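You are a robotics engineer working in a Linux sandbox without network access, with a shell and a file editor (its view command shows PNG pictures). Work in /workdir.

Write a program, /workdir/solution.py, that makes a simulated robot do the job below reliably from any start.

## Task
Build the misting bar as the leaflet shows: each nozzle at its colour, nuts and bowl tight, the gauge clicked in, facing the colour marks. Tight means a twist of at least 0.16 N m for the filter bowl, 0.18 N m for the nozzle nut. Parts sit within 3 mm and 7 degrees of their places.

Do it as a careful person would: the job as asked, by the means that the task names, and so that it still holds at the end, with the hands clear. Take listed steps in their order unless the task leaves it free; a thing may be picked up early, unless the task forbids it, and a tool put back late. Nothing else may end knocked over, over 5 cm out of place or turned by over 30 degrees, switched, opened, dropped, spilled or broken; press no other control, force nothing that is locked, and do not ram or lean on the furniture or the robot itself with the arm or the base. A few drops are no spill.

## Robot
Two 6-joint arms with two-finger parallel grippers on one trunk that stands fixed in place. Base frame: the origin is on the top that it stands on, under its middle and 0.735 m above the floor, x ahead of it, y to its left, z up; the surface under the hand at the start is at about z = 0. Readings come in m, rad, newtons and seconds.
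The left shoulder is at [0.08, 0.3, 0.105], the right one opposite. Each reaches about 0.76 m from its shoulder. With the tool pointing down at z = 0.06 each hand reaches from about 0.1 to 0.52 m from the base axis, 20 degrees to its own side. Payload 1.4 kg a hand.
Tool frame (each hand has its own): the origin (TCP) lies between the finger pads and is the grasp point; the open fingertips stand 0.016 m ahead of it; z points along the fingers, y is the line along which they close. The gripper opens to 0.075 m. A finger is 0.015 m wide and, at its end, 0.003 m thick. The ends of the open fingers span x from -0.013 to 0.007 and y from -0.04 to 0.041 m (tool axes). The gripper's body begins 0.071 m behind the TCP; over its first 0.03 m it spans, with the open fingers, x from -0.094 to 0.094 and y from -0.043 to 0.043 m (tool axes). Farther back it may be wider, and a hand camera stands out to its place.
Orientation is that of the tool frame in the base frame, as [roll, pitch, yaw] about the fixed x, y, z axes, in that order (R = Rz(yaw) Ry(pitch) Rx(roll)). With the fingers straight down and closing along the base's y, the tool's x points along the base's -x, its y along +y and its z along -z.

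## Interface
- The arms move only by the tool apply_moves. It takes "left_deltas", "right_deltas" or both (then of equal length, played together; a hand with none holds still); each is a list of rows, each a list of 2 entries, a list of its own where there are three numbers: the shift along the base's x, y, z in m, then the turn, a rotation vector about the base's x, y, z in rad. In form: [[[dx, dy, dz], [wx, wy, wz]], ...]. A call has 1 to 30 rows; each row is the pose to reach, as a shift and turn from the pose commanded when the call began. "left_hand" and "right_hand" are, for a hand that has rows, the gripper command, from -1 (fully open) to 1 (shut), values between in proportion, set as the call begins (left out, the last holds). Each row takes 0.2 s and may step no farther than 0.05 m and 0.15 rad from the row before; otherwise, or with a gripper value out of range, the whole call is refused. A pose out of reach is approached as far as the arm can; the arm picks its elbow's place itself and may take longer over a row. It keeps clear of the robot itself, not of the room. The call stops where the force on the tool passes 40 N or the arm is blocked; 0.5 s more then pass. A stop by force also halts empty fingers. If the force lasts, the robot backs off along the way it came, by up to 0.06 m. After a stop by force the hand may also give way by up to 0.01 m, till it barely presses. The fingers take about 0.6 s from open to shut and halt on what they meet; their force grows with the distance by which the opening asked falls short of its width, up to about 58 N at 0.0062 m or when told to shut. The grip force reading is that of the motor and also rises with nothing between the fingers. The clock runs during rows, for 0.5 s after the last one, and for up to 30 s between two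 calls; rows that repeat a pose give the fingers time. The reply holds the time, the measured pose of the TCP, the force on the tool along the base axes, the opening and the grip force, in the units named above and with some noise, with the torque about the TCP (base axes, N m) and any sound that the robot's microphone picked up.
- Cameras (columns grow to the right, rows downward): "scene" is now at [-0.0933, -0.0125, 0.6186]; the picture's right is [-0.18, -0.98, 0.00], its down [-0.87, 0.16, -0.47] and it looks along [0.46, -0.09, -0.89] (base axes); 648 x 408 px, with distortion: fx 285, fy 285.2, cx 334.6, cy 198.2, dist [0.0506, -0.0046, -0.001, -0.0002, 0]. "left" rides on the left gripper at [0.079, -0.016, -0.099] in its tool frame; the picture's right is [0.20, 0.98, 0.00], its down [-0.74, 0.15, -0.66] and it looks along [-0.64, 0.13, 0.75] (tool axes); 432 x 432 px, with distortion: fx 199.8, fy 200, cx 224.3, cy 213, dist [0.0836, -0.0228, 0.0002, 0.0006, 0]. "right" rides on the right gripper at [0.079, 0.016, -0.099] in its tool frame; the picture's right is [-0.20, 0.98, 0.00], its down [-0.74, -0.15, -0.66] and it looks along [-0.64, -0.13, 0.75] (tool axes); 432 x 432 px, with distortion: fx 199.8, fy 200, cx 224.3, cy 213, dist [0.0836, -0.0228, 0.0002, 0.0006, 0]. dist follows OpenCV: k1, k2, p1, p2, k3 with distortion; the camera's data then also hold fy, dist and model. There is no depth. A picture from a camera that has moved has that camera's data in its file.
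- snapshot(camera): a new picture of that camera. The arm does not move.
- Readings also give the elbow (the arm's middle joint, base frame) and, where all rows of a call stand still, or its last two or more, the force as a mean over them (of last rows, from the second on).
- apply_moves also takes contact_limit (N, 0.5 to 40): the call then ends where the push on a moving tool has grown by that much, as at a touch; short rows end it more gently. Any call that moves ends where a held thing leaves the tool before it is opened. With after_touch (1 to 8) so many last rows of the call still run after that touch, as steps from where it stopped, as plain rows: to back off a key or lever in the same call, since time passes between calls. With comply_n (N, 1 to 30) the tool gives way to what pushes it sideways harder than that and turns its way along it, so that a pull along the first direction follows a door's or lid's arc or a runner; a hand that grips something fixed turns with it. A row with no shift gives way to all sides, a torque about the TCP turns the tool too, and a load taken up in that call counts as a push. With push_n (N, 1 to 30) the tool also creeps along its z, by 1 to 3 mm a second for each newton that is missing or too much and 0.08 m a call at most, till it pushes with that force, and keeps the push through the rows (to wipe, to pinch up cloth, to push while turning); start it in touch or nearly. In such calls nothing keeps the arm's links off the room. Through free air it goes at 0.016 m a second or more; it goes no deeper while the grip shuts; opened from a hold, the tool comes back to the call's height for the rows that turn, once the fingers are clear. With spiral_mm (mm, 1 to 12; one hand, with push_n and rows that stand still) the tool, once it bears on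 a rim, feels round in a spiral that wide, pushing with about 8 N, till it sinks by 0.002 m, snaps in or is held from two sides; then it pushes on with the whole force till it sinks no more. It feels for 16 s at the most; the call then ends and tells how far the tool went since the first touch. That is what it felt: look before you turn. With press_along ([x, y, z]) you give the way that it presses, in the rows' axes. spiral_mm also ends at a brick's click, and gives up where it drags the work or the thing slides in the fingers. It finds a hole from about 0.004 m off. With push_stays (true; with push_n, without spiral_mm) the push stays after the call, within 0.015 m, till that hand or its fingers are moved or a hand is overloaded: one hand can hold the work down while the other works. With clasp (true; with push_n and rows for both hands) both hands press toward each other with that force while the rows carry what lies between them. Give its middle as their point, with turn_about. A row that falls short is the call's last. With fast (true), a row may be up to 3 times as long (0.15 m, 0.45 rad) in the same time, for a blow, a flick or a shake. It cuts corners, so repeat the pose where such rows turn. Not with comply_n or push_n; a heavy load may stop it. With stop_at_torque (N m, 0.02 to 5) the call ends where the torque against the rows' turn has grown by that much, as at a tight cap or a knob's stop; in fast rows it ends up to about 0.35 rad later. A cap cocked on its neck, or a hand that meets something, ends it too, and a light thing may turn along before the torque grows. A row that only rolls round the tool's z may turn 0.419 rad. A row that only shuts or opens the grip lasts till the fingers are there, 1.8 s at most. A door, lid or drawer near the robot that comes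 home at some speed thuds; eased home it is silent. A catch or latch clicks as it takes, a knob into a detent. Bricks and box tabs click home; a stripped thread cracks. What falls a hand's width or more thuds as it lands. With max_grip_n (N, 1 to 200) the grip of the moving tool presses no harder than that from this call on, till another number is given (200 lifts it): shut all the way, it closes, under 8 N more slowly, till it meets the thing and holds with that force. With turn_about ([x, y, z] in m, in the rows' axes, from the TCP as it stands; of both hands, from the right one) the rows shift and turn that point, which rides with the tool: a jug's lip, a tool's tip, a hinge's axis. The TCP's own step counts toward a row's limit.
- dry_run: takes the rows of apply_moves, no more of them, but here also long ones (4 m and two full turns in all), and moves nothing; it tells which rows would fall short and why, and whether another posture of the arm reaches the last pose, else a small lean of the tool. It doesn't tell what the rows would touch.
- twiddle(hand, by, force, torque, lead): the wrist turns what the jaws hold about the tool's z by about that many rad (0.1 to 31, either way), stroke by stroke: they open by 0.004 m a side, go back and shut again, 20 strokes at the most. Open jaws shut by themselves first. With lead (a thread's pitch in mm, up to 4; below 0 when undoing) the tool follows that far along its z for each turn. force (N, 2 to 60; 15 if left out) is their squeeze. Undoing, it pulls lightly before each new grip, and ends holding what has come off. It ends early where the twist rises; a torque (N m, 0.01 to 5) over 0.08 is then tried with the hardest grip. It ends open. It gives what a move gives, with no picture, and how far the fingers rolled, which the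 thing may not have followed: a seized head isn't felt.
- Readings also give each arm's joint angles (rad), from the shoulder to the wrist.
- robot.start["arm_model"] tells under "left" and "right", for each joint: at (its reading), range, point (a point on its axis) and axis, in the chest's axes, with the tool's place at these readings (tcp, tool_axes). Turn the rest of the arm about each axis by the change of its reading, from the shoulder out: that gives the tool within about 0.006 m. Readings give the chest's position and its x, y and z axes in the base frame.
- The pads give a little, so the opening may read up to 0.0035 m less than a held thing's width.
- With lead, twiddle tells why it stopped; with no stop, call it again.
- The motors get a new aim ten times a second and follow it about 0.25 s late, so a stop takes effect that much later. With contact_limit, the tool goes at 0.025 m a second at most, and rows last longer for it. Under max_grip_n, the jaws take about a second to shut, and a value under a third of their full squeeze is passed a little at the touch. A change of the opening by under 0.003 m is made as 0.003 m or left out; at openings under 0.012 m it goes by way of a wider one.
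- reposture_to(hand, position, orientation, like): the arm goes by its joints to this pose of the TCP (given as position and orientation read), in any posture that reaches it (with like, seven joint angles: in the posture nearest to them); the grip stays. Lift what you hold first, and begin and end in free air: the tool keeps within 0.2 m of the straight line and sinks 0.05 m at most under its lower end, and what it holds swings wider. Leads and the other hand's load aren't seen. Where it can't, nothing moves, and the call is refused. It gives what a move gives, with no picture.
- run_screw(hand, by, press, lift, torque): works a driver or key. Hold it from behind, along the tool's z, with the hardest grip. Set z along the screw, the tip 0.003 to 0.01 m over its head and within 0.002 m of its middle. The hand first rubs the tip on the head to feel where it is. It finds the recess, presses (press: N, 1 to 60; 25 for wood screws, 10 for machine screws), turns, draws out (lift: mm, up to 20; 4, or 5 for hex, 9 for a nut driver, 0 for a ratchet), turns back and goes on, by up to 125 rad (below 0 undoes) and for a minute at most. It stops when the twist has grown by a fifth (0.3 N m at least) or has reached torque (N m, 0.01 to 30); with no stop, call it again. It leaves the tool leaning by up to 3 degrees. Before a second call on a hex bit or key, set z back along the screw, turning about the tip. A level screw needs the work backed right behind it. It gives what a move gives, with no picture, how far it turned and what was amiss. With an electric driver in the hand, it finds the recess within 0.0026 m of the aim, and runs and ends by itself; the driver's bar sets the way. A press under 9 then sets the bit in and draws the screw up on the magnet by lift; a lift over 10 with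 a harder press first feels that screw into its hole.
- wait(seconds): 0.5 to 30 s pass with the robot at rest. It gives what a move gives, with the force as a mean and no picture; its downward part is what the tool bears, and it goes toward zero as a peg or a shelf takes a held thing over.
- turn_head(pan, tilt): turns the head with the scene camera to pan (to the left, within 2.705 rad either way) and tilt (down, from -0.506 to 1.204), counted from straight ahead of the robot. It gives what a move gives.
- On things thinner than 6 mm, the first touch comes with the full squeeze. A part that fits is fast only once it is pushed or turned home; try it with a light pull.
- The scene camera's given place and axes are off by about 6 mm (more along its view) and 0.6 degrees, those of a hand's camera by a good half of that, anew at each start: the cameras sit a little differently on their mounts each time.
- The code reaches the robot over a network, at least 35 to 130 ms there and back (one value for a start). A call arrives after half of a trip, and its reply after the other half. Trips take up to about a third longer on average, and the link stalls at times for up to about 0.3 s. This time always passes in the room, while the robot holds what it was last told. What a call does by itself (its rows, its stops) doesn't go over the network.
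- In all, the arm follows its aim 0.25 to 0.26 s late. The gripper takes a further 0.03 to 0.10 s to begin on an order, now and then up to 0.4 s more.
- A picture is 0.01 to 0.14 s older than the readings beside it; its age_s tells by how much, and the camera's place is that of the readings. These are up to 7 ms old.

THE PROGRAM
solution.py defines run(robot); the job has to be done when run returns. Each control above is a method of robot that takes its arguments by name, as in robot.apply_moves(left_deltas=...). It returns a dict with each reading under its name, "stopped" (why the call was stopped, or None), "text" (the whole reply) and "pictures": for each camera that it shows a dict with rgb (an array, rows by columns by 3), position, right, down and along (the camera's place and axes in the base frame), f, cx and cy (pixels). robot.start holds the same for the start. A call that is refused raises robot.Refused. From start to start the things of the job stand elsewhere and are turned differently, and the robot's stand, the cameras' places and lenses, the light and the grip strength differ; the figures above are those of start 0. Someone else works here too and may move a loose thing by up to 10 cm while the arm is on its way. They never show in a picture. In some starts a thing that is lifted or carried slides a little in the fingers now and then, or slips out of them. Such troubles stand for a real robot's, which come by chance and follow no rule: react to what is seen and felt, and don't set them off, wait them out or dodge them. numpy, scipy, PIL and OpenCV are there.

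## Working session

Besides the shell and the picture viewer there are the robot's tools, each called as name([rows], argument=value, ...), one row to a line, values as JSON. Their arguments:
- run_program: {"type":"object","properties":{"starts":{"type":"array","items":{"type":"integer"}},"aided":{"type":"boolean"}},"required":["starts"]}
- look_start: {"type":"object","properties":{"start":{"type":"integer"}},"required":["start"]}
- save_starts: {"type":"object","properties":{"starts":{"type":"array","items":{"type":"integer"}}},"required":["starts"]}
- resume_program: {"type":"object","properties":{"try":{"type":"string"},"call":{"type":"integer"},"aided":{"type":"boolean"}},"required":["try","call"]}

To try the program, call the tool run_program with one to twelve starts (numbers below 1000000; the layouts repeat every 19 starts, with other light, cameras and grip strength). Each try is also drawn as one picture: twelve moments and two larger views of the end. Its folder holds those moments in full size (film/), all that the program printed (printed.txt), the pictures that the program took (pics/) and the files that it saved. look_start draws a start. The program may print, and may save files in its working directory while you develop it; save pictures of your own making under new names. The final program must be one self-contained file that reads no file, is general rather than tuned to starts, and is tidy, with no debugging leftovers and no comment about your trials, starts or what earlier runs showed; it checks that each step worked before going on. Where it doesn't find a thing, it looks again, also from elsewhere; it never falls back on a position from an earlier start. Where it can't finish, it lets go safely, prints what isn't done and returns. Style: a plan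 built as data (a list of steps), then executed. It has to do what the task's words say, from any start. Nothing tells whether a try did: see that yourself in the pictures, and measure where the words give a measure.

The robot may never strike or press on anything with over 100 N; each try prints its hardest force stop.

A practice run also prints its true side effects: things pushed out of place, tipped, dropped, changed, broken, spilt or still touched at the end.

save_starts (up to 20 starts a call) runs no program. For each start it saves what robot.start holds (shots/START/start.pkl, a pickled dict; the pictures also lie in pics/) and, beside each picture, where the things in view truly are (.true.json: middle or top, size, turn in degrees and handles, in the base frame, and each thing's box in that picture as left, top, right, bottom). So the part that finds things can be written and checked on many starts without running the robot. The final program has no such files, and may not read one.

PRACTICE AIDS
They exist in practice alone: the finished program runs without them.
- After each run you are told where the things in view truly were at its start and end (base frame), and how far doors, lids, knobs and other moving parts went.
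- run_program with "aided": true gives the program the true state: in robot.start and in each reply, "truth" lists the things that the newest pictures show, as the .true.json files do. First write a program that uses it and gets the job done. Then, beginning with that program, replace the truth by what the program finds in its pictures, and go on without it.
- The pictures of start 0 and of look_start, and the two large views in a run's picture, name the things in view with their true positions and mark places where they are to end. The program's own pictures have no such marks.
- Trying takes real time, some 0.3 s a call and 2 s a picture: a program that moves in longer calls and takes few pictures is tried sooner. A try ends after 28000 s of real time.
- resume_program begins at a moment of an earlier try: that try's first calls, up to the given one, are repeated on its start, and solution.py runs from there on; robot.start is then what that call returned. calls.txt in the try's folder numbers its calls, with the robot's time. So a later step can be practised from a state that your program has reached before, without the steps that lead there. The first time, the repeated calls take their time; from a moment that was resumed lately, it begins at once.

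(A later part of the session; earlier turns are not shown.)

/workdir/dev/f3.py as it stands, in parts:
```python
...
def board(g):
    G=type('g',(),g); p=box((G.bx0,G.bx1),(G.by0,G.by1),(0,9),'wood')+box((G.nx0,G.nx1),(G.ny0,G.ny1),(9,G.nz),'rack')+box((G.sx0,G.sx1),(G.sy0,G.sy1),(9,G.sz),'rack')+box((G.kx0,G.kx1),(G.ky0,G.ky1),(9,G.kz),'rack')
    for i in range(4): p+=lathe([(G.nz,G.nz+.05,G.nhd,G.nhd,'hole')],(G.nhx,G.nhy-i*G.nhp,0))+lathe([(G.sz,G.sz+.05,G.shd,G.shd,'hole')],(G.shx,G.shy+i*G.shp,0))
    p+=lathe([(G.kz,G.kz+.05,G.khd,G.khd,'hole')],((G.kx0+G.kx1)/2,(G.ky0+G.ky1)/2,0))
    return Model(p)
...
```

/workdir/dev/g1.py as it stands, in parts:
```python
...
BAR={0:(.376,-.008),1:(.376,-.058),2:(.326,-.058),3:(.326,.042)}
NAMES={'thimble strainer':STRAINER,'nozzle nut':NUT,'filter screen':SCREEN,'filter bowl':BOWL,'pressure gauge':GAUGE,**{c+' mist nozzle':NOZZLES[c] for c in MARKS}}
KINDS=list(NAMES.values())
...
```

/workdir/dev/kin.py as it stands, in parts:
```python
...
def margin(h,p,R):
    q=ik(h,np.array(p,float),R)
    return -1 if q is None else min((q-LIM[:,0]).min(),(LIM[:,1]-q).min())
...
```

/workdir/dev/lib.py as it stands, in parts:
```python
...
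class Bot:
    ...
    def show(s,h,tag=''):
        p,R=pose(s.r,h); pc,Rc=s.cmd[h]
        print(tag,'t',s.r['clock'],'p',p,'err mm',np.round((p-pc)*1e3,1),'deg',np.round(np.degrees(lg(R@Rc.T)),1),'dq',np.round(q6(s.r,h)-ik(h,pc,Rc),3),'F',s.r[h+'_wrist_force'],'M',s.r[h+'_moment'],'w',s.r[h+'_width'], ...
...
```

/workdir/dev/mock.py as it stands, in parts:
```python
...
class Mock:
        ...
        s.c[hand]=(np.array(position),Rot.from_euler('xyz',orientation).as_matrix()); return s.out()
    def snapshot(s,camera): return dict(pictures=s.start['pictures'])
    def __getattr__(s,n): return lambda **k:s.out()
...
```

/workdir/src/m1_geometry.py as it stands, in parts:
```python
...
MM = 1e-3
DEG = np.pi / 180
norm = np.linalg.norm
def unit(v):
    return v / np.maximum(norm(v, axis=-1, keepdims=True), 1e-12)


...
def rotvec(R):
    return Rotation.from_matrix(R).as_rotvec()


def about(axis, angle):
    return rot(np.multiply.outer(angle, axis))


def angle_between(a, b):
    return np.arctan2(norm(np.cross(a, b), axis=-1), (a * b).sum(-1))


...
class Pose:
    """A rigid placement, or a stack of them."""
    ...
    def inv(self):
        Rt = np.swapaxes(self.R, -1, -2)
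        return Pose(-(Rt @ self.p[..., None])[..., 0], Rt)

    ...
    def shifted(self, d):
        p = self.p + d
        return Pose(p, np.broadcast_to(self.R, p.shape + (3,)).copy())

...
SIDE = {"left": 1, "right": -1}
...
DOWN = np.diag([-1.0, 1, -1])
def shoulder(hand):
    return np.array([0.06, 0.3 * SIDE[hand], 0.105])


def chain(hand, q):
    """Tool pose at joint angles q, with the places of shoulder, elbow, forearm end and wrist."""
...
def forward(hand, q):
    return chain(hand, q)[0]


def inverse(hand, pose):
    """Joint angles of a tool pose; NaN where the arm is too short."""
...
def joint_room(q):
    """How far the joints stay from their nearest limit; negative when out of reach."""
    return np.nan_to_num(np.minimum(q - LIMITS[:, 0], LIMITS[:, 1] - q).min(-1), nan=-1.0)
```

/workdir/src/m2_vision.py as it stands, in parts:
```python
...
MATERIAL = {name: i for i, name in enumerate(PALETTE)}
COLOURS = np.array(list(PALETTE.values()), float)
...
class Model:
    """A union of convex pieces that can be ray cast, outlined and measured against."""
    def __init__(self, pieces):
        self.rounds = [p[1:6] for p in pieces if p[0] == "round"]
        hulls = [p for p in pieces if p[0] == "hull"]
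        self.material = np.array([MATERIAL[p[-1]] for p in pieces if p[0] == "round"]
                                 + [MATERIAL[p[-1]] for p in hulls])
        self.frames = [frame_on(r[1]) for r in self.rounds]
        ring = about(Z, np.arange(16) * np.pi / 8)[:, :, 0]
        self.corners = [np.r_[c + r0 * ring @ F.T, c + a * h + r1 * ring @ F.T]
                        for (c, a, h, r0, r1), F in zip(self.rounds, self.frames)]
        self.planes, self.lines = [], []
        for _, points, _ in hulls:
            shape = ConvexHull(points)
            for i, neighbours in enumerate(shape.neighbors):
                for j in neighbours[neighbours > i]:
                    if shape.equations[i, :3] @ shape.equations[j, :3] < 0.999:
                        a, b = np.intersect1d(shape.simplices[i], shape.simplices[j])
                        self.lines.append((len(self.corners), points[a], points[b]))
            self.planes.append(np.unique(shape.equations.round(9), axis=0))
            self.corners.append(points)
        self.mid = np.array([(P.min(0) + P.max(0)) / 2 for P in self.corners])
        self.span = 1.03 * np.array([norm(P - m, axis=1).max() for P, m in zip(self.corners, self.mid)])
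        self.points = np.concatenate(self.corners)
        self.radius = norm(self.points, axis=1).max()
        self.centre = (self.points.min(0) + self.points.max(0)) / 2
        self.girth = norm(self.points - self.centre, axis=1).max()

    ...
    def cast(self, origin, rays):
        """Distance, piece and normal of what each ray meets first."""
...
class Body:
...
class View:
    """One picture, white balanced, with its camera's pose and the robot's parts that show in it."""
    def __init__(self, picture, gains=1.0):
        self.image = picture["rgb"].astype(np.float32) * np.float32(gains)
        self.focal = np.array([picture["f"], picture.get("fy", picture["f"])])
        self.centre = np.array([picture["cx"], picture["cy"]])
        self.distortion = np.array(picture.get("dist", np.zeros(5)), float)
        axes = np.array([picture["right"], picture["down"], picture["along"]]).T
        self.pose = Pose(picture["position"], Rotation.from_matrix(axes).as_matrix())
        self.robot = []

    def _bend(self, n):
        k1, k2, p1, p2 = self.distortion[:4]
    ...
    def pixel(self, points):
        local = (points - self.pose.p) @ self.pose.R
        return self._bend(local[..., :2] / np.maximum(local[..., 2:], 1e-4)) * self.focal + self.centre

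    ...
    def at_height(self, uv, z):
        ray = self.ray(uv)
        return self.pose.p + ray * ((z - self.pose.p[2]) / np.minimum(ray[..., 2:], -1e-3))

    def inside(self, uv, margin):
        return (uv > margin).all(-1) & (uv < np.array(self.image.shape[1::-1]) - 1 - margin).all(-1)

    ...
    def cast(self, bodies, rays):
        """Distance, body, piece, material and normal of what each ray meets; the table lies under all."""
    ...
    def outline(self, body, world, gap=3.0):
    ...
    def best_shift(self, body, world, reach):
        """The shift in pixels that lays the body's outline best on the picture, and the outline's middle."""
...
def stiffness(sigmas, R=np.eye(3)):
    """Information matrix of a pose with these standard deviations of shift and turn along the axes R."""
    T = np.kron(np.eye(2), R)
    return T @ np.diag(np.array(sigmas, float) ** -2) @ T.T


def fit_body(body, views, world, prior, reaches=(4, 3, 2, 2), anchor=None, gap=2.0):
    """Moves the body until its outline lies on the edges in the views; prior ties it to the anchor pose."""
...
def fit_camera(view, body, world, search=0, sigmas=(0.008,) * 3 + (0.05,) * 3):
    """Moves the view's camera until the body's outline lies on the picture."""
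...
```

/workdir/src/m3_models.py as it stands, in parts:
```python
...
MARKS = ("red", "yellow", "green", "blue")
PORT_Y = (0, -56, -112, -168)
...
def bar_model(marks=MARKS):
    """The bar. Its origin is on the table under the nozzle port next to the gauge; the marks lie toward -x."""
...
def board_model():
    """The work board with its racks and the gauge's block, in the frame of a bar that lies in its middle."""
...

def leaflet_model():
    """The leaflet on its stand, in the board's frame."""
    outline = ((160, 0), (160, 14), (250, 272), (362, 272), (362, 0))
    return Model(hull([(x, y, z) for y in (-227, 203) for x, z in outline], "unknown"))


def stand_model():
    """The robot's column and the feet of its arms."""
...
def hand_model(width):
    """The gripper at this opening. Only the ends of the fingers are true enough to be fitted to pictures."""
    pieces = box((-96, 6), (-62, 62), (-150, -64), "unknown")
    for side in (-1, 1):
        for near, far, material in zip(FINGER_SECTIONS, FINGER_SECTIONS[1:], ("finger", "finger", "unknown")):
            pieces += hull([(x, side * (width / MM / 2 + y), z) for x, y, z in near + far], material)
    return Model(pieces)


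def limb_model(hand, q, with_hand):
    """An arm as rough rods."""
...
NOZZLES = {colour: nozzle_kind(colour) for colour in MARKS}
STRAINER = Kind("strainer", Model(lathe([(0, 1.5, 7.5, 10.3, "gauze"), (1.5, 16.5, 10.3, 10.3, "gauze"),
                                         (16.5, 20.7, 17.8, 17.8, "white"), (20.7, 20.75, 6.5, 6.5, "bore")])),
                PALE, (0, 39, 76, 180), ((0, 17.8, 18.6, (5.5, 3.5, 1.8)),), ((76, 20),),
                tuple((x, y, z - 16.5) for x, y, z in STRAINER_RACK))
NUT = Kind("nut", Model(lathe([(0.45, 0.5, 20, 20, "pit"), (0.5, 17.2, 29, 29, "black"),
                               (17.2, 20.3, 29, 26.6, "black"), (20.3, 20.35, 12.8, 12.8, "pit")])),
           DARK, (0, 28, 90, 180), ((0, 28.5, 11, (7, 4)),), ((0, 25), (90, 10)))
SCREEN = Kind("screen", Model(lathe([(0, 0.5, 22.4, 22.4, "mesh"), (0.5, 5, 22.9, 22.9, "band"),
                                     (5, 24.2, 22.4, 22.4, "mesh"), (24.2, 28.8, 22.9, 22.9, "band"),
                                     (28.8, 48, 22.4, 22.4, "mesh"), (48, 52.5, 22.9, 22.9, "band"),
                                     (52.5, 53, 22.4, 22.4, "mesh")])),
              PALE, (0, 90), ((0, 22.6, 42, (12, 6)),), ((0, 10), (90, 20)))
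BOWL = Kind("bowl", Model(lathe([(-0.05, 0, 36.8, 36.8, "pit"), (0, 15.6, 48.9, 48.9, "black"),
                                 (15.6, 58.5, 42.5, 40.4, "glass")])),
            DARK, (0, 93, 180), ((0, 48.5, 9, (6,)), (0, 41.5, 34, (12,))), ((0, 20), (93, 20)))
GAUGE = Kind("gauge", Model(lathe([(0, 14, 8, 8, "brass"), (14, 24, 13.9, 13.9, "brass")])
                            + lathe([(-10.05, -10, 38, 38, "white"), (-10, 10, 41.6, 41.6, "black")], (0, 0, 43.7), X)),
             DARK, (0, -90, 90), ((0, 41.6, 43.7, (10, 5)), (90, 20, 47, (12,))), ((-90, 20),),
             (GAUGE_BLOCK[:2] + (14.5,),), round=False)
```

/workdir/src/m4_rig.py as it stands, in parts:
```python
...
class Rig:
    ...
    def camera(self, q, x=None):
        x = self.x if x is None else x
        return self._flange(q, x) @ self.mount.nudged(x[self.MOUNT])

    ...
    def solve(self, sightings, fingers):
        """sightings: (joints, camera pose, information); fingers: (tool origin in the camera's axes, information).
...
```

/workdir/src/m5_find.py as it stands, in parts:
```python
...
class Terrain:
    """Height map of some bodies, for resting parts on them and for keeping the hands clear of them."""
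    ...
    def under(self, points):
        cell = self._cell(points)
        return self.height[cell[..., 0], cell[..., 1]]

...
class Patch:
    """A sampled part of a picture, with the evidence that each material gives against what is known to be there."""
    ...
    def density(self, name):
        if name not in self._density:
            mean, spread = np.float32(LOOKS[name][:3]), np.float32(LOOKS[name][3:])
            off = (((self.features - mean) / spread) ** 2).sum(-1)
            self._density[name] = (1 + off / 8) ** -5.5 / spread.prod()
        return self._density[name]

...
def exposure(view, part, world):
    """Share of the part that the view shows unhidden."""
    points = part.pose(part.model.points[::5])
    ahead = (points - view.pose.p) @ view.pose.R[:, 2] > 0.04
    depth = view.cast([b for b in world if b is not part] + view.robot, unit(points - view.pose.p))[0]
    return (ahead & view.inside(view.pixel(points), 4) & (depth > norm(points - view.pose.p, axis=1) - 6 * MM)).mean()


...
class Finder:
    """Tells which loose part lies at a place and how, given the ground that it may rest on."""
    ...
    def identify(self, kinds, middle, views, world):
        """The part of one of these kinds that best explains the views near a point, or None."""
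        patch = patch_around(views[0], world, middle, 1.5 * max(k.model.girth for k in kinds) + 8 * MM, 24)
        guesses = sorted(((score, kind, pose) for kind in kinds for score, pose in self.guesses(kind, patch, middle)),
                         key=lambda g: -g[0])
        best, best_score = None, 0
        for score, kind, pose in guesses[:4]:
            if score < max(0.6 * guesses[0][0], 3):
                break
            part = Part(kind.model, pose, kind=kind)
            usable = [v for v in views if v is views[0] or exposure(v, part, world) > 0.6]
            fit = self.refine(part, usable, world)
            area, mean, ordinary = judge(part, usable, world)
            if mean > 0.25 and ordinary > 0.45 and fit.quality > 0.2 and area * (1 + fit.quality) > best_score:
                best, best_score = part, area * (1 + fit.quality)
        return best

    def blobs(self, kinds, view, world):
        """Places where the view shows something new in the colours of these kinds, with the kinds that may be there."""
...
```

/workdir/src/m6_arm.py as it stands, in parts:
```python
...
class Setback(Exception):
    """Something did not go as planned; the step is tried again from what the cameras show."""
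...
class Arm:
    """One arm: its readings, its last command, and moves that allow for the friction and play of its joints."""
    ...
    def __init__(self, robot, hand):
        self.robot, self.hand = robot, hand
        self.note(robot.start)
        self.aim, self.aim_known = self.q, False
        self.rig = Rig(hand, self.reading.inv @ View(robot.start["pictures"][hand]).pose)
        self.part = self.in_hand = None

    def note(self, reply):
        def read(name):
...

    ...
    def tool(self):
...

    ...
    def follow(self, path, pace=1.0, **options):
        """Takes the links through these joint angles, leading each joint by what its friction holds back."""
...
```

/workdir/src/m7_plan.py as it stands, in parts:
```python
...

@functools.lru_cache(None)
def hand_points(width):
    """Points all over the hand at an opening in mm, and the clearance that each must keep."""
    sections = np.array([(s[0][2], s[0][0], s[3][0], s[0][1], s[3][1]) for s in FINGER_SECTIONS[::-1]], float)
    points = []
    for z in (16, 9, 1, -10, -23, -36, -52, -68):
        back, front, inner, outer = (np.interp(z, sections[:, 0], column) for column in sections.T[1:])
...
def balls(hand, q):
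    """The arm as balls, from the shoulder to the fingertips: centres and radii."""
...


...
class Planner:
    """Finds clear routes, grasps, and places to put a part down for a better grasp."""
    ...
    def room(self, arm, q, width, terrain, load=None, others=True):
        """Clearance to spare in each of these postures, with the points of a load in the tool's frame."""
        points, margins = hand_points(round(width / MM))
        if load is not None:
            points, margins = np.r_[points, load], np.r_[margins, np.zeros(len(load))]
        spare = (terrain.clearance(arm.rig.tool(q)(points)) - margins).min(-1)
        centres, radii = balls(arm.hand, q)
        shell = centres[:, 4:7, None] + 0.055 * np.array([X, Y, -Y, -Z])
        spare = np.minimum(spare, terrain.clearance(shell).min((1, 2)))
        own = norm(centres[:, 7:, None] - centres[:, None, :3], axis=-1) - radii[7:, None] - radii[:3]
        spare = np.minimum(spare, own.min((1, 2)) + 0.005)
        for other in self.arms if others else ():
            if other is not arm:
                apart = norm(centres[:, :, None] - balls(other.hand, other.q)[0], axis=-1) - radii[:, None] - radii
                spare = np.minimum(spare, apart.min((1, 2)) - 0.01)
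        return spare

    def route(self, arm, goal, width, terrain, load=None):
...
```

```bash
cd /workdir && cat > src/m8_bench.py <<'E'
from m7_plan import *  # dev
from trace import *  # dev

# ---------------------------------------------------------------- what the cameras tell of the bench

KIT = {SCREEN: 1, BOWL: 1, STRAINER: 4, NUT: 4, GAUGE: 1, **{kind: 1 for kind in NOZZLES.values()}}


def wood_gains(rgb):
    """Channel gains that give the board's wood its usual colour, or None if too little of it shows."""
    pixels = rgb[::4, ::4].reshape(-1, 3) + 1.0
    red, blue = np.log(pixels[:, 0] / pixels[:, 1]), np.log(pixels[:, 1] / pixels[:, 2])
    wood = (red > 0.13) & (red < 0.36) & (blue > 0.2) & (blue < 0.6) & (pixels[:, 1] > 60)
    return COLOURS[MATERIAL["wood"]] / np.median(pixels[wood], 0) if wood.sum() > 300 else None


def find_bar(view):
    """The bar and the colours of its marks from the filter's end on, found by the row of marks; or None."""
    size = np.array(view.image.shape[1::-1])
    patch = Patch(view, [], size / 2, size / 2 - 2, 1.0)
    spots = []
    for colour in MARKS:
        count, _, stats, centres = cv2.connectedComponentsWithStats(np.uint8(patch.density(colour) > 8))
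        spots += [(colour, view.at_height(patch.uv[0, 0] + centres[i], 19.4 * MM))
                  for i in range(1, count) if stats[i, cv2.CC_STAT_AREA] > 12]
    best, best_quality = None, 0.3
    for (_, first), (_, last) in itertools.permutations(spots, 2):
        if abs(norm(first - last) + PORT_Y[-1] * MM) > 0.015:
            continue
        places = np.linspace(first, last, 4)
        row = [min(spots, key=lambda s: norm(s[1] - place)) for place in places]
        marks = tuple(colour for colour, _ in row)
        if len(set(marks)) == 4 and norm(np.array([p for _, p in row]) - places, axis=1).max() < 0.012:
            R = about(Z, np.arctan2(-(first - last)[0], (first - last)[1]))
            bar = Body(bar_model(marks), Pose(places.mean(0) - R @ np.array([-35.4, np.mean(PORT_Y), 19.4]) * MM, R))
            fit = fit_body(bar, [view], [Body(board_model(), bar.pose)], stiffness([0.01, 0.01, 1e-5, 1e-4, 1e-4, 0.1]))
            if fit.quality > best_quality:
                best, best_quality = (bar, marks), fit.quality
    return best


def prior_about(point, origin, sigmas, R):
    """Information matrix for a pose at origin whose standard deviations hold at another point, along the axes R."""
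    lever = np.eye(6)
    lever[:3, 3:] = np.cross(np.eye(3), point - origin).T
    return lever.T @ stiffness(sigmas, R) @ lever


class Bench:
    """The fixed things, the loose parts, and the looking that keeps them up to date."""

    def __init__(self, robot, arms):
        self.robot, self.arms = robot, arms
        self.gains = {camera: [] for camera in ("scene", *SIDE)}
        self.parts, self.fixtures = [], [Body(stand_model(), Pose())]
        self.bar = self.board = self.marks = self.finder = None
        self._terrain = None, None
        self.lenses = {arm: self.view(arm.hand, robot.start["pictures"][arm.hand]) for arm in arms}

    def view(self, camera, picture):
        gains = wood_gains(picture["rgb"])
        if gains is not None and len(self.gains[camera]) < 15:
            self.gains[camera].append(gains)
        return View(picture, np.median(self.gains[camera], 0) if self.gains[camera] else 1.0)

    def lay_out(self, bar, marks):
        self.bar, self.marks, self.board = bar, marks, Body(board_model(), bar.pose)
        self.fixtures += [bar, self.board, Body(leaflet_model(), bar.pose)]
        self.finder = Finder(Terrain([self.board, bar]), self.board)

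    def world(self, but=None):
        return self.fixtures + [part for part in self.parts if part is not but]

    def terrain(self, but=None):
        bodies = self.world(but)
        key = [(body, body.pose) for body in bodies]
        if key != self._terrain[0]:
            self._terrain = key, Terrain(bodies)
        return self._terrain[1]

    def overview(self, picture=None):
        """A picture from the head."""
        view = self.view("scene", picture or self.robot.snapshot(camera="scene")["pictures"]["scene"])
        view.robot = [Body(limb_model(arm.hand, arm.q, True), Pose()) for arm in self.arms]
        return view

    def look(self, arm):
        """A picture from a hand, with the camera's pose as the calibration has it."""
        view = self.view(arm.hand, self.robot.snapshot(camera=arm.hand)["pictures"][arm.hand])
        q = inverse(arm.hand, view.pose @ arm.rig.mount.inv)
        if abs(q - arm.q).max() < 0.02:
            arm.q = q
        view.arm, view.links = arm, arm.links
        view.robot = [Body(hand_model(arm.width), Pose())] + [
            Body(limb_model(each.hand, each.q, each is not arm), Pose()) for each in self.arms]
        self.seat(view)
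        keep(view)  # dev
        return view

    @staticmethod
    def seat(view):
        view.pose, view.robot[0].pose = view.arm.rig.camera(view.links), view.arm.rig.tool(view.links)

    def calibrate(self, arm, views, search=0):
        """Fits the arm's calibration to what its views show of the bar, the board and its own open fingers."""
        bench = Body(whole_model(self.marks), self.board.pose)
        others = [b for b in self.world() if b not in (self.bar, self.board)]
        for view in views:
            self.seat(view)
            fingers, anchor = view.robot[0], view.robot[0].pose
            if not arm.finger_sightings:
                shift, middle = view.best_shift(fingers, [bench], 10)
                fingers.pose = anchor.shifted((view.ray(middle + shift) - view.ray(middle)) * 0.125)
            fit = fit_body(fingers, [view], [bench], stiffness([0.003] * 3 + [0.002] * 3), anchor=anchor)
            if fit.quality > 0.5:
                arm.finger_sightings[view] = view.pose.inv(fingers.pose.p), view.pose.R.T @ fit.information[:3, :3] @ view.pose.R
            fit = fit_camera(view, bench, others, search)
            arm.sightings.pop(view, None)
            if fit.quality > 0.4 and fit.count > 100:
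                arm.sightings[view] = view.links, view.pose, fit.information
            shot(view, [bench], f"cal {fit.quality:.2f} {fit.count}")  # dev
        if arm.sightings:
            misses = arm.rig.solve(list(arm.sightings.values()), list(arm.finger_sightings.values()))
            log("cal", arm.hand, len(views), misses.round(1), len(arm.finger_sightings))  # dev
        for view in views:
            self.seat(view)

    def sharpness(self, arm, cameras, points):
        """How well each camera pose would show each point, from 0 to 1."""
        lens = self.lenses[arm]
        if not lens.robot:
            lens.robot, lens.pose = [Body(hand_model(arm.OPEN), arm.rig.mount.inv)], Pose()
            grid = np.stack(np.meshgrid(*(np.arange(0, n, 4) for n in lens.image.shape[1::-1])), -1)
            free = lens.cast(lens.robot, lens.ray(grid.reshape(-1, 2)))[1].reshape(grid.shape[:2]) < 0
            lens.margin = cv2.distanceTransform(np.pad(np.uint8(free), 1), cv2.DIST_L2, 3)[1:-1, 1:-1]
        local = cameras.inv(points)
        cell = np.clip(lens.pixel(local) / 4, 0, np.array(lens.margin.shape[::-1]) - 1).astype(int)
        far = norm(local, axis=-1)
        steep = (cameras.p[:, None, 2] - points[:, 2]) / far
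        return (np.clip((lens.margin[cell[..., 1], cell[..., 0]] - 2) / 5, 0, 1) * np.clip((0.42 - far) / 0.2, 0, 1)
                * np.clip((steep - 0.35) / 0.35, 0, 1))

    def sides(self, middle, views, world):
        """The views that show a point clearly, the nearest first."""
        def clear(view):
            ray = middle - view.pose.p
            return (ray @ view.pose.axis > 0.05 and norm(ray) < 0.45 and view.inside(view.pixel(middle), 15)
                    and view.cast(world + view.robot, unit(ray)[None])[0][0] > norm(ray) - 0.012)
        return sorted(filter(clear, views), key=lambda view: norm(middle - view.pose.p))

    def missing(self):
        held = [arm.part for arm in self.arms if arm.part]
        return [kind for kind, count in KIT.items() if sum(p.kind is kind for p in self.parts + held) < count]

    def discover(self, views):
        """Adds the parts of the kit that are not yet known and that these views show."""
        leads = [(norm(middle - view.pose.p) + 0.2 * (self.finder.ground.under(middle) > 0.015), view, middle, kinds)
                 for view in views for middle, kinds in self.finder.blobs(self.missing(), view, self.world())]
        tried = []
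        for _, view, middle, kinds in sorted(leads, key=lambda lead: lead[0]):
            kinds = [kind for kind in kinds if kind in self.missing()]
            sides = self.sides(middle, views, self.world()) if kinds else []
            if view not in sides or sum(norm(middle - place) < 0.02 for place in tried) > 1:
                continue
            tried.append(middle)
            part = self.finder.identify(kinds, middle, [view] + [v for v in sides if v is not view][:2], self.world())
            if part and all(norm(part.middle - other.middle) > 0.012 for other in self.parts):
                self.parts.append(part)
                shot(view, [part], f"found {part.kind.name}", part.middle)  # dev
                compare("found", part)  # dev
E
python3 - <<'E'
p='/workdir/src/m3_models.py'; s=open(p).read()
s=s.replace('''def leaflet_model():''','''@functools.lru_cache(None)
def whole_model(marks):
    return Model(bar_model(marks).pieces + board_model().pieces)


def leaflet_model():''')
open(p,'w').write(s)
p='/workdir/src/m2_vision.py'; s=open(p).read()
s=s.replace("        self.rounds = [p[1:6]","        self.pieces = pieces\n        self.rounds = [p[1:6]")
s=s.replace("        self.robot = []\n","        self.robot = []\n        self.arm = self.links = None\n")
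open(p,'w').write(s)
p='/workdir/src/m6_arm.py'; s=open(p).read()
s=s.replace("        self.part = self.in_hand = None\n","        self.sightings, self.finger_sightings = {}, {}\n        self.part = self.in_hand = None\n")
open(p,'w').write(s)
p='/workdir/src/m5_find.py'; s=open(p).read()
s=s.replace('''            usable = [v for v in views if v is views[0] or exposure(v, part, world) > 0.6]
            fit''','''            usable = [v for v in views if exposure(v, part, world) > 0.7]
            if not usable:
                continue
            fit''')
s=s.replace("if mean > 0.25 and ordinary > 0.45 and fit.quality > 0.2 and","if mean > 0.3 and ordinary > 0.45 and fit.quality > 0.3 and")
open(p,'w').write(s)
E
sed -i 's/from trace import \*/from devtrace import */' src/m8_bench.py
cat > src/devtrace.py <<'E'
# development only: logging, overlays, truth comparison
import pickle,time,os,sys,copy
from m2_vision import *
np.set_printoptions(precision=3,suppress=True,linewidth=220)
class S: tiles=[]; views=[]; truth={}; clock=0; f=None; t0=time.time(); page=0; offset=np.zeros(3); calls=0; on=False
def log(*a):
    if not S.on: return
    if S.f is None: S.f=open('log.txt','w')
    print(f'[{S.calls} {S.clock:.0f}s c{time.process_time():.0f}]',*a,file=S.f,flush=True)
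def mm(x): return (np.asarray(x)*1e3).round(1)
def draw(v,items,crop,size):
    im=np.clip(v.image,0,255).astype(np.uint8); x,y,r=[int(round(a)) for a in crop]; x=min(max(x,0),im.shape[1]-1); y=min(max(y,0),im.shape[0]-1)
    im=cv2.copyMakeBorder(im,r,r,r,r,0)[y:y+2*r,x:x+2*r]; o=np.array([x-r,y-r]); scale=size/(2*r); im=cv2.resize(im,(size,size),interpolation=cv2.INTER_CUBIC)
    for uv,c in items:
        for u in uv: cv2.circle(im,tuple(int(x) for x in np.round(np.clip(((u-o+.5)*scale-.5),-9e3,9e3)*8)),5,c,-1,cv2.LINE_AA,3)
    return im
def shot(v,bodies,label,centre=None,radius=.04,size=256):
    if not S.on: return
    crop=(216,216,216) if centre is None else (*v.pixel(centre),min(radius*v.focal[0]/max((centre-v.pose.p)@v.pose.axis,.05),216))
    im=draw(v,[(v.pixel(b.pose(v.outline(b,list(bodies),3.).points)),c) for b,c in zip(bodies,[(255,0,255)]+[(0,255,255)]*20)],crop,size)[::-1,::-1].copy()
    for col,w in (((0,0,0),3),((255,255,0),1)): cv2.putText(im,f'{S.calls} {label}',(3,13),0,.42,col,w,cv2.LINE_AA)
    os.makedirs('tiles',exist_ok=True); cv2.imwrite(f'tiles/{S.page:04d}_{S.calls:04d}_{label.split()[0]}.jpg',im[:,:,::-1],[1,92]); S.page+=1
def keep(v):
    if not S.on: return
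    os.makedirs('views',exist_ok=True); w=copy.copy(v); w.arm=None; w.hand=v.arm.hand; w.width=v.arm.width; w.image=None; w.raw=S.raw; w.gains=(v.image.sum((0,1))/S.raw.sum((0,1),dtype=np.float64)); w.truth=dict(S.seen); w.x=v.arm.rig.x.copy(); w.mount=v.arm.rig.mount
    w.state=[(p.kind.name,p.pose,p.placed) for p in S.bench.parts]; w.bar=S.bench.bar.pose; w.board=S.bench.board.pose; w.held=(v.arm.part.kind.name,v.arm.in_hand) if v.arm.part else None; w.offset=S.offset
    pickle.dump(w,open(f'views/{S.calls:04d}.pkl','wb'))
NAME={'thimble strainer':'strainer','nozzle nut':'nut','filter screen':'screen','filter bowl':'bowl','pressure gauge':'gauge'}
def compare(tag,part,pose=None):
    if not S.on: return
    pose=pose or part.pose; m=pose(part.model.centre); T=[t for t in list(S.seen.values())+list(S.truth.values()) if NAME.get(t['name'],t['name'].replace('mist ',''))==part.kind.name]
    t=min(T,key=lambda t:norm(np.array(t['centre'])-m)+(0 if t in S.seen.values() else .03)) if T else None
    log(tag,part.kind.name,mm(m),'tip %.0f'%(angle_between(pose.axis,Z)/DEG),*(('| err',mm(m-S.offset-t['centre']),'tilt',t['tilt'],'yaw',t['yaw'],'true',mm(t['centre'])) if t else ()))
class Spy:
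    def __init__(s,robot):
        s.robot=robot; s.start=robot.start; s.Refused=robot.Refused; S.on=True; S.seen={}; s.take(robot.start)
    def take(s,r):
        S.clock=r.get('clock',S.clock)
        if r.get('pictures'):
            S.raw=list(r['pictures'].values())[0]['rgb']; T=r.get('truth') or []
            S.seen={i:t for i,t in enumerate(T)}
            for t in T: S.truth[t['name'],round(t['centre'][0],2),round(t['centre'][1],2)]=t
    def __getattr__(s,n):
        def f(**k):
            r=getattr(s.robot,n)(**k); S.calls+=1; s.take(r); S.last=r
            extra=[l for l in r.get('text','').split('\n') if l and l.split(':')[0] not in r and not l.startswith(('left_','right_'))]
            if r.get('stopped') or (extra and n!='snapshot'): log('  <'+n+'>',r.get('stopped'),' / '.join(extra)[:400])
            return r
        return f
E
cat > src/m9_job.py <<'E'
from m8_bench import *  # dev

# ---------------------------------------------------------------- moving about and looking for things

class Scout:
    """Takes the hands from place to place and to where their cameras show what is needed."""

    def __init__(self, robot):
        self.robot = robot
        self.arms = [Arm(robot, hand) for hand in SIDE]
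        self.bench, self.planner = Bench(robot, self.arms), Planner(self.arms)
        self.lookouts = {arm: self.postures(arm.hand) for arm in self.arms}
        S.bench = self.bench  # dev

    def postures(self, hand, count=5000):
        """A stock of postures with the hand above everything on the bench."""
        swing, reach, height, tilt, lean, roll = self.planner.random.uniform(
            (-1.5, 0.1, 0.11, -0.3, -0.4, -1.9), (1.6, 0.56, 0.24, 0.9, 0.4, 1.9), (count, 6)).T
        facing = about(Z, SIDE[hand] * swing)
        place = shoulder(hand) * [1, 1, 0] + facing[:, :, 0] * reach[:, None] + np.outer(height, Z)
        q = inverse(hand, Pose(place, facing @ about(Y, -tilt) @ about(X, lean) @ about(Z, roll) @ DOWN))
        return q[joint_room(q) > 0.12]

    def rest_posture(self, arm):
        return np.array([-0.35, -0.35, 1.75, 1.0, np.pi / 2, 0.0])

    def load(self, arm):
        return arm.in_hand(arm.part.model.points[::2]) if arm.part else None

    def travel(self, arm, goal, width=None, pace=0.9):
        """Takes the arm to these joint angles by a clear way, after sending the other arm aside if need be."""
        if not arm.aim_known:
            arm.anchor()
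        opening = arm.width if width is None else max(width, arm.width)
        for aside in (False, True):
            for other in self.arms:
                if other is not arm and (aside or self.planner.apart(arm, goal[None], other)[0] < 0.04):
                    self.park(other)
            route = self.planner.route(arm, goal, opening, self.bench.terrain(), self.load(arm))
            if route is not None:
                stopped = arm.follow(route, pace, width=width)
                if stopped:
                    raise Setback(f"the {arm.hand} arm was stopped: {stopped}")
                return
        raise Setback(f"no clear way for the {arm.hand} arm")

    def park(self, arm):
        goal = self.rest_posture(arm)
        if abs(arm.q - goal).max() > 0.1:
            if not arm.aim_known:
                arm.anchor()
            route = self.planner.route(arm, goal, arm.width, self.bench.terrain(), self.load(arm))
            if route is None or arm.follow(route):
                raise Setback(f"the {arm.hand} arm cannot get out of the way")

    def look_from_best(self, arm, worth, margin=0.015):
        """Takes a picture from the clear lookout that is worth most, less the way there."""
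        q = self.lookouts[arm]
        score = worth - 0.06 * worth.max() * abs(q - arm.q).max(1)
        order = np.argsort(-score)[:150]
        room = self.planner.room(arm, q[order], arm.OPEN, self.bench.terrain(), others=False)
        order = order[(room > margin) & (worth[order] > 0)]
        if not len(order):
            return None
        self.travel(arm, q[order[0]], arm.OPEN)
        return self.bench.look(arm)

    def find_bar(self):
        found = find_bar(self.bench.overview(self.robot.start["pictures"]["scene"]))
        for pan, tilt in ((0, 1.1), (0.4, 1.0), (-0.4, 1.0), (0, 0.8)):
            if found:
                break
            for arm in self.arms:
                arm.anchor(self.rest_posture(arm))
            self.robot.turn_head(pan=pan, tilt=tilt)
            found = find_bar(self.bench.overview())
        if not found:
            raise Setback("the bar is not in sight")
        self.bench.lay_out(*found)
        log("bar", mm(found[0].pose.p), rotvec(found[0].pose.R) / DEG, found[1])  # dev

    def survey(self):
        """Calibrates each arm on the bar, then looks over the whole bench for the parts."""
        bench = self.bench
        along_bar = bench.bar.pose(np.array([(x, y, 50) for x in (-35, 10) for y in range(-190, 190, 30)]) * MM)
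        ground = bench.board.pose(np.array([(x, y, 15) for x in range(-250, 190, 30) for y in range(-480, 470, 30)]) * MM)
        ground = ground[bench.terrain().under(ground) < 0.03]
        views, unseen = [], np.ones(len(ground))
        for arm in self.arms:
            q = self.lookouts[arm]
            cameras, height = arm.rig.camera(q), forward(arm.hand, q).p[:, 2]
            of_bar, of_ground = (bench.sharpness(arm, cameras, points).astype(np.float32) for points in (along_bar, ground))
            own = np.clip(0.6 + 4 * SIDE[arm.hand] * ground[:, 1], 0, 1)
            taken, novelty = [], np.ones(len(q))
            for count in range(14):
                if len(arm.sightings) < 5:
                    worth = of_bar.mean(1) * novelty * (height > (0.125 if arm.sightings else 0.17))
                else:
                    worth = of_ground @ (unseen * own) * novelty
                    if worth.max() < 4:
                        break
                view = self.look_from_best(arm, worth, 0.016)
                if view:
                    taken.append(view)
                    bench.calibrate(arm, [view], 32 if len(arm.sightings) < 3 else 12)
                    novelty *= 1 - 0.9 * np.exp(-(((q - view.links) / [0.6, 0.8, 0.8, 0.6, 0.5, 1.2]) ** 2).sum(1))
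                    unseen *= 1 - bench.sharpness(arm, view.pose[None], ground)[0]
            bench.calibrate(arm, taken)
            if len(arm.sightings) < 4:
                raise Setback(f"the {arm.hand} arm could not be calibrated")
            log("rig", arm.rig.x[:6] / DEG, mm(arm.rig.x[6:12]), arm.rig.x[12:15] / DEG, mm(arm.rig.x[15:18]))  # dev
            views += taken
        bench.discover(views)
        log("missing", [k.name for k in bench.missing()])  # dev
E
python3 - <<'E'
p='/workdir/src/m7_plan.py'; s=open(p).read()
s=s.replace('''                apart = norm(centres[:, :, None] - balls(other.hand, other.q)[0], axis=-1) - radii[:, None] - radii
                spare = np.minimum(spare, apart.min((1, 2)) - 0.01)
        return spare
''','''                spare = np.minimum(spare, self.apart(arm, q, other) - 0.01)
        return spare

    @staticmethod
    def apart(arm, q, other):
        centres, radii = balls(arm.hand, q)
        return (norm(centres[:, :, None] - balls(other.hand, other.q)[0], axis=-1) - radii[:, None] - radii).min((1, 2))
''')
open(p,'w').write(s)
E
cat > solution.py <<'E'
import os; os.environ['OMP_NUM_THREADS']='1'
import sys; sys.path.insert(0,'/workdir/src')
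from m9_job import *
import traceback
def run(robot):
    cv2.setNumThreads(1)
    try:
        s=Scout(Spy(robot)); s.find_bar(); s.survey()
    except Exception: log(traceback.format_exc()); print(traceback.format_exc()[-300:])
E
cd src && OMP_NUM_THREADS=1 python3 - <<'E'
from m9_job import *
import json
for n in range(19):
    st=pickle.load(open(f'/workdir/shots/{n}/start.pkl','rb')); pic=st['pictures']['scene']; t=time.time()
    v=View(pic,wood_gains(pic['rgb'])); f=find_bar(v)
    T=[t for t in json.load(open(f'/workdir/shots/{n}/pics/000_scene.true.json'))['things'] if 'shirt' in t['name']]
    print(n,f and (mm(f[0].pose.p),(rotvec(f[0].pose.R)/DEG)[2].round(1),''.join(m[0] for m in f[1])),T and mm(np.array(T[0]['centre'])+[.039,.553,0])[:2],round(time.time()-t,2))
q=np.array([-0.35, -0.35, 1.75, 1.0, np.pi / 2, 0.0]); T,l=chain('left',q); print(T.p,T.axis,l)
E
cd .. && OMP_NUM_THREADS=1 python3 dev/mock.py 1; cat /tmp/mock_start1/log.txt | tail
```

```text
0 (array([375.5, -16.6,  -0. ]), np.float64(-0.2), 'rygb') [376.  -8.] 0.36
1 (array([359.9, -58.4,  -0. ]), np.float64(0.9), 'rygb') [376. -58.] 0.28
2 (array([326.5, -61.4,   0. ]), np.float64(-0.1), 'rygb') [326. -58.] 0.3
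3 (array([321.8,  42.4,  -0. ]), np.float64(-0.2), 'rygb') [326.  42.] 0.3
4 (array([379.4,  47.6,   0. ]), np.float64(0.4), 'rygb') [376.  42.] 0.3
5 (array([378.8, -56.7,  -0. ]), np.float64(0.1), 'rygb') [] 0.37
6 (array([315.4, 237.7,  -0. ]), np.float64(0.2), 'rygb') [326. 242.] 0.42
7 (array([ 378.8, -114.5,   -0. ]), np.float64(-0.8), 'rygb') [ 376. -108.] 0.38
8 (array([385.1,  -5.6,   0. ]), np.float64(-0.3), 'rygb') [376.  -8.] 0.4
9 (array([363.7, -95. ,  -0. ]), np.float64(0.4), 'rygb') [ 376. -108.] 0.38
10 (array([ 376.7, -110. ,   -0. ]), np.float64(-0.8), 'rygb') [] 0.4
11 (array([ 383.9, -106.6,    0. ]), np.float64(0.3), 'rygb') [ 376. -108.] 0.39
12 (array([370.3,  -6.8,  -0. ]), np.float64(-0.6), 'rygb') [376.  -8.] 0.4
13 (array([370.9, 188.4,  -0. ]), np.float64(-0.4), 'rygb') [376. 192.] 0.33
14 (array([372.9,  -8.4,  -0. ]), np.float64(-0.0), 'rygb') [376.  -8.] 0.28
15 (array([373.5,  49.3,   0. ]), np.float64(-0.8), 'rygb') [376.  42.] 0.3
16 (array([373.9, -63.7,  -0. ]), np.float64(0.5), 'rygb') [] 0.28
17 (array([ 366.4, -106.6,   -0. ]), np.float64(-0.6), 'rygb') [] 0.35
18 (array([ 389.8, -106.2,    0. ]), np.float64(0.3), 'rygb') [ 376. -108.] 0.41
[0.333 0.4   0.247] [ 0.635  0.232 -0.737] [array([0.079, 0.307, 0.105]), array([-0.006,  0.276,  0.353]), array([0.211, 0.355, 0.454]), array([0.258, 0.372, 0.399])]
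solution.py", line 8, in run
    s=Scout(Spy(robot)); s.find_bar(); s.survey()
                                       ~~~~~~~~^^
  File "/workdir/src/m9_job.py", line 110, in survey
    raise Setback(f"the {arm.hand} arm could not be calibrated")
m6_arm.Setback: the left arm could not be calibrated

mock ok
[0 0s c1] bar [359.9 -58.4  -0. ] [ 0.   -0.    0.92] ('red', 'yellow', 'green', 'blue')
[30 0s c10] Traceback (most recent call last):
  File "/workdir/solution.py", line 8, in run
    s=Scout(Spy(robot)); s.find_bar(); s.survey()
                                       ~~~~~~~~^^
  File "/workdir/src/m9_job.py", line 110, in survey
    raise Setback(f"the {arm.hand} arm could not be calibrated")
m6_arm.Setback: the left arm could not be calibrated
```

```bash
cd /workdir && python3 - <<'E'
p='/workdir/src/devtrace.py'; s=open(p).read()
s=s.replace("def compare(tag,part,pose=None):\n    if not S.on: return\n    pose=pose or part.pose; m=pose(part.model.centre);","""RED=[(376,-8),(376,-58),(326,-58),(326,42),(376,42),(376,-58),(326,242),(376,-108),(376,-8),(376,-108),(376,-108),(376,-108),(376,-8),(376,192),(376,-8),(376,42),(376,-58),(376,-108),(376,-108)]
def to_true(): return Pose(np.r_[RED[int(os.getcwd().split('start')[-1].split('_')[0])%19],0]*1e-3)@S.bench.board.pose.inv
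def compare(tag,part,pose=None):
    if not S.on: return
    pose=to_true()@(pose or part.pose); m=pose(part.model.centre);""").replace("m-S.offset-t","m-t")
open(p,'w').write(s)
E
cat > dev/tl.py <<'E'
# contact sheet of tiles: tl.py RUN [pattern] [first] [count] [cols]
import sys,glob,cv2,numpy as np,re
a=sys.argv[1:]+[None]*5
F=[f for r in a[0].split(',') for f in sorted(glob.glob(f'/workdir/runs/*{r}/tiles/*.jpg')) if re.search(a[1] or '',f.split('/')[-1])]
n0=int(a[2] or 0); print(len(F)); F=F[n0:][:int(a[3] or 24)]; c=int(a[4] or 6)
T=[cv2.imread(f) for f in F]; T+=[T[0]*0]*(-len(T)%c)
cv2.imwrite('/workdir/pics/v.png',np.vstack([np.hstack(T[i:i+c]) for i in range(0,len(T),c)]))
E
```

```text
(no output)
```

run_program(starts=[0,1,6], aided=true)

```text
start 0: the program ran to its end; ended at 111 s after 52 calls; force stops 0; side effects: none; picture: runs/008_start0/film.png
truly, at the start (base frame, m): filter screen middle [0.222, 0.119, 0.036], turned -11.0 degrees; thimble strainer middle [0.307, 0.239, 0.02], turned -88.0 degrees; red mist nozzle middle [0.292, -0.364, 0.025], turned 70.0 degrees; thimble strainer middle [0.202, 0.2, 0.02], turned 98.0 degrees; yellow mist nozzle middle [0.206, -0.284, 0.016], turned -66.0 degrees; thimble strainer middle [0.168, 0.202, 0.011], turned -76.0 degrees; green mist nozzle middle [0.304, -0.406, 0.025], turned 21.0 degrees; thimble strainer middle [0.193, 0.314, 0.02], turned -158.0 degrees; blue mist nozzle middle [0.279, -0.302, 0.025], turned -166.0 degrees; filter bowl middle [0.397, 0.304, 0.033], turned 38.0 degrees; pressure gauge middle [0.465, 0.25, 0.047], turned -65.0 degrees; nozzle nut middle [0.352, -0.257, 0.02], turned 88.0 degrees; nozzle nut middle [0.344, -0.374, 0.02], turned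 -100.0 degrees; nozzle nut middle [0.401, -0.298, 0.02], turned 70.0 degrees; nozzle nut middle [0.497, -0.32, 0.02], turned 89.0 degrees; yellow t-shirt middle [0.337, -0.561, 0.031], its own corners (two of the hem, then the upper outer ends) [[0.348, -0.593, 0.009], [0.355, -0.567, 0.001], [0.423, -0.503, 0.001], [0.237, -0.588, 0.002]], the middle of its top edge [0.32, -0.517, 0.002], 21% lying open
truly, at the end (base frame, m): filter screen middle [0.222, 0.119, 0.036], turned -11.0 degrees; thimble strainer middle [0.307, 0.239, 0.02], turned -88.0 degrees; red mist nozzle middle [0.292, -0.364, 0.025], turned 70.0 degrees; thimble strainer middle [0.202, 0.2, 0.02], turned 98.0 degrees; yellow mist nozzle middle [0.206, -0.284, 0.016], turned -66.0 degrees; thimble strainer middle [0.168, 0.202, 0.011], turned -76.0 degrees; thimble strainer middle [0.193, 0.314, 0.02], turned -158.0 degrees; blue mist nozzle middle [0.279, -0.302, 0.025], turned -166.0 degrees; filter bowl middle [0.397, 0.304, 0.033], turned 38.0 degrees; pressure gauge middle [0.465, 0.25, 0.047], turned -65.0 degrees; nozzle nut middle [0.352, -0.257, 0.02], turned 88.0 degrees; nozzle nut middle [0.344, -0.374, 0.02], turned -100.0 degrees; nozzle nut middle [0.401, -0.298, 0.02], turned 70.0 degrees; nozzle nut middle [0.497, -0.32, 0.02], turned 89.0 degrees; misting bar leaflet middle [0.647, -0.031, 0.133], turned -91.0 degrees; misting bar middle [0.37, -0.016, 0.044], turned -90.0 degrees

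start 1: the program ran to its end; ended at 118 s after 51 calls; force stops 0; side effects: none; picture: runs/008_start1/film.png
truly, at the start (base frame, m): filter screen middle [0.313, 0.251, 0.036], turned 96.0 degrees; thimble strainer middle [0.27, 0.273, 0.02], turned -15.0 degrees; red mist nozzle middle [0.286, -0.403, 0.016], turned -123.0 degrees; thimble strainer middle [0.184, 0.129, 0.011], turned 55.0 degrees; yellow mist nozzle middle [0.288, -0.314, 0.025], turned -131.0 degrees; thimble strainer middle [0.298, 0.128, 0.02], turned 104.0 degrees; thimble strainer middle [0.32, 0.293, 0.02], turned 34.0 degrees; blue mist nozzle middle [0.223, -0.349, 0.025], turned -18.0 degrees; filter bowl middle [0.395, 0.29, 0.039], turned -90.0 degrees; pressure gauge middle [0.501, 0.236, 0.019], turned -90.0 degrees; nozzle nut middle [0.314, -0.36, 0.02], turned 100.0 degrees; nozzle nut middle [0.367, -0.432, 0.02], turned -166.0 degrees; nozzle nut middle [0.399, -0.365, 0.02], turned 73.0 degrees; misting bar middle [0.37, -0.066, 0.044], turned -90.0 degrees; misting bar work board middle [0.355, -0.07, 0.015], turned -90.0 degrees; yellow t-shirt middle [0.337, -0.611, 0.031], its own corners (two of the hem, then the upper outer ends) [[0.348, -0.643, 0.009], [0.355, -0.617, 0.001], [0.423, -0.553, 0.001], [0.237, -0.638, 0.002]], the middle of its top edge [0.32, -0.567, 0.002], 21% lying open
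truly, at the end (base frame, m): filter screen middle [0.313, 0.251, 0.036], turned 96.0 degrees; thimble strainer middle [0.27, 0.273, 0.02], turned -15.0 degrees; red mist nozzle middle [0.286, -0.403, 0.016], turned -123.0 degrees; thimble strainer middle [0.184, 0.129, 0.011], turned 55.0 degrees; yellow mist nozzle middle [0.288, -0.314, 0.025], turned -131.0 degrees; thimble strainer middle [0.298, 0.128, 0.02], turned 104.0 degrees; green mist nozzle middle [0.271, -0.484, 0.025], turned 87.0 degrees; thimble strainer middle [0.32, 0.293, 0.02], turned 34.0 degrees; blue mist nozzle middle [0.223, -0.349, 0.025], turned -18.0 degrees; filter bowl middle [0.395, 0.29, 0.039], turned -90.0 degrees; pressure gauge middle [0.501, 0.236, 0.019], turned -90.0 degrees; nozzle nut middle [0.314, -0.36, 0.02], turned 100.0 degrees; nozzle nut middle [0.367, -0.432, 0.02], turned -166.0 degrees; nozzle nut middle [0.399, -0.365, 0.02], turned 73.0 degrees; nozzle nut middle [0.529, -0.425, 0.016], turned -60.0 degrees; yellow t-shirt middle [0.337, -0.611, 0.031], its own corners (two of the hem, then the upper outer ends) [[0.348, -0.643, 0.009], [0.355, -0.617, 0.001], [0.423, -0.553, 0.001], [0.237, -0.638, 0.002]], the middle of its top edge [0.32, -0.567, 0.002], 21% lying open

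start 6: the program ran to its end; ended at 125 s after 50 calls; force stops 0; side effects: none; picture: runs/008_start6/film.png
truly, at the start (base frame, m): filter screen middle [0.01, 0.543, 0.027], turned 74.0 degrees; red mist nozzle middle [0.246, -0.075, 0.025], turned 59.0 degrees; thimble strainer middle [0.158, 0.565, 0.02], turned -123.0 degrees; yellow mist nozzle middle [0.217, 0.003, 0.025], turned -55.0 degrees; thimble strainer middle [0.146, 0.45, 0.02], turned -101.0 degrees; green mist nozzle middle [0.244, -0.168, 0.025], turned -48.0 degrees; thimble strainer middle [0.103, 0.44, 0.011], turned 2.0 degrees; blue mist nozzle middle [0.195, -0.045, 0.033], turned -90.0 degrees; filter bowl middle [0.266, 0.55, 0.033], turned 0.0 degrees; pressure gauge middle [0.366, 0.515, 0.019], turned 62.0 degrees; nozzle nut middle [0.305, -0.035, 0.02], turned -90.0 degrees; nozzle nut middle [0.287, -0.168, 0.02], turned -83.0 degrees; nozzle nut middle [0.362, -0.001, 0.02], turned -95.0 degrees; nozzle nut middle [0.403, -0.14, 0.02], turned -169.0 degrees; misting bar middle [0.32, 0.234, 0.044], turned -90.0 degrees; yellow t-shirt middle [0.287, -0.311, 0.031], its own corners (two of the hem, then the upper outer ends) [[0.298, -0.343, 0.009], [0.305, -0.317, 0.001], [0.373, -0.253, 0.001], [0.187, -0.338, 0.002]], the middle of its top edge [0.27, -0.267, 0.002], 21% lying open
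truly, at the end (base frame, m): filter screen middle [0.01, 0.543, 0.027], turned 74.0 degrees; thimble strainer middle [0.315, 0.501, 0.02], turned -81.0 degrees; red mist nozzle middle [0.246, -0.075, 0.025], turned 59.0 degrees; yellow mist nozzle middle [0.217, 0.003, 0.025], turned -55.0 degrees; green mist nozzle middle [0.244, -0.168, 0.025], turned -48.0 degrees; blue mist nozzle middle [0.195, -0.045, 0.033], turned -90.0 degrees; filter bowl middle [0.266, 0.55, 0.033], turned 0.0 degrees; pressure gauge middle [0.366, 0.515, 0.019], turned 62.0 degrees; nozzle nut middle [0.305, -0.035, 0.02], turned -90.0 degrees; nozzle nut middle [0.287, -0.168, 0.02], turned -83.0 degrees; nozzle nut middle [0.362, -0.001, 0.02], turned -95.0 degrees; nozzle nut middle [0.403, -0.14, 0.02], turned -169.0 degrees; yellow t-shirt middle [0.287, -0.311, 0.031], its own corners (two of the hem, then the upper outer ends) [[0.298, -0.343, 0.009], [0.305, -0.317, 0.001], [0.373, -0.253, 0.001], [0.187, -0.338, 0.002]], the middle of its top edge [0.27, -0.267, 0.002], 21% lying open; misting bar middle [0.32, 0.234, 0.044], turned -90.0 degrees; misting bar work board middle [0.305, 0.23, 0.015], turned -90.0 degrees; misting bar leaflet middle [0.589, 0.299, 0.133], turned -92.0 degrees
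```

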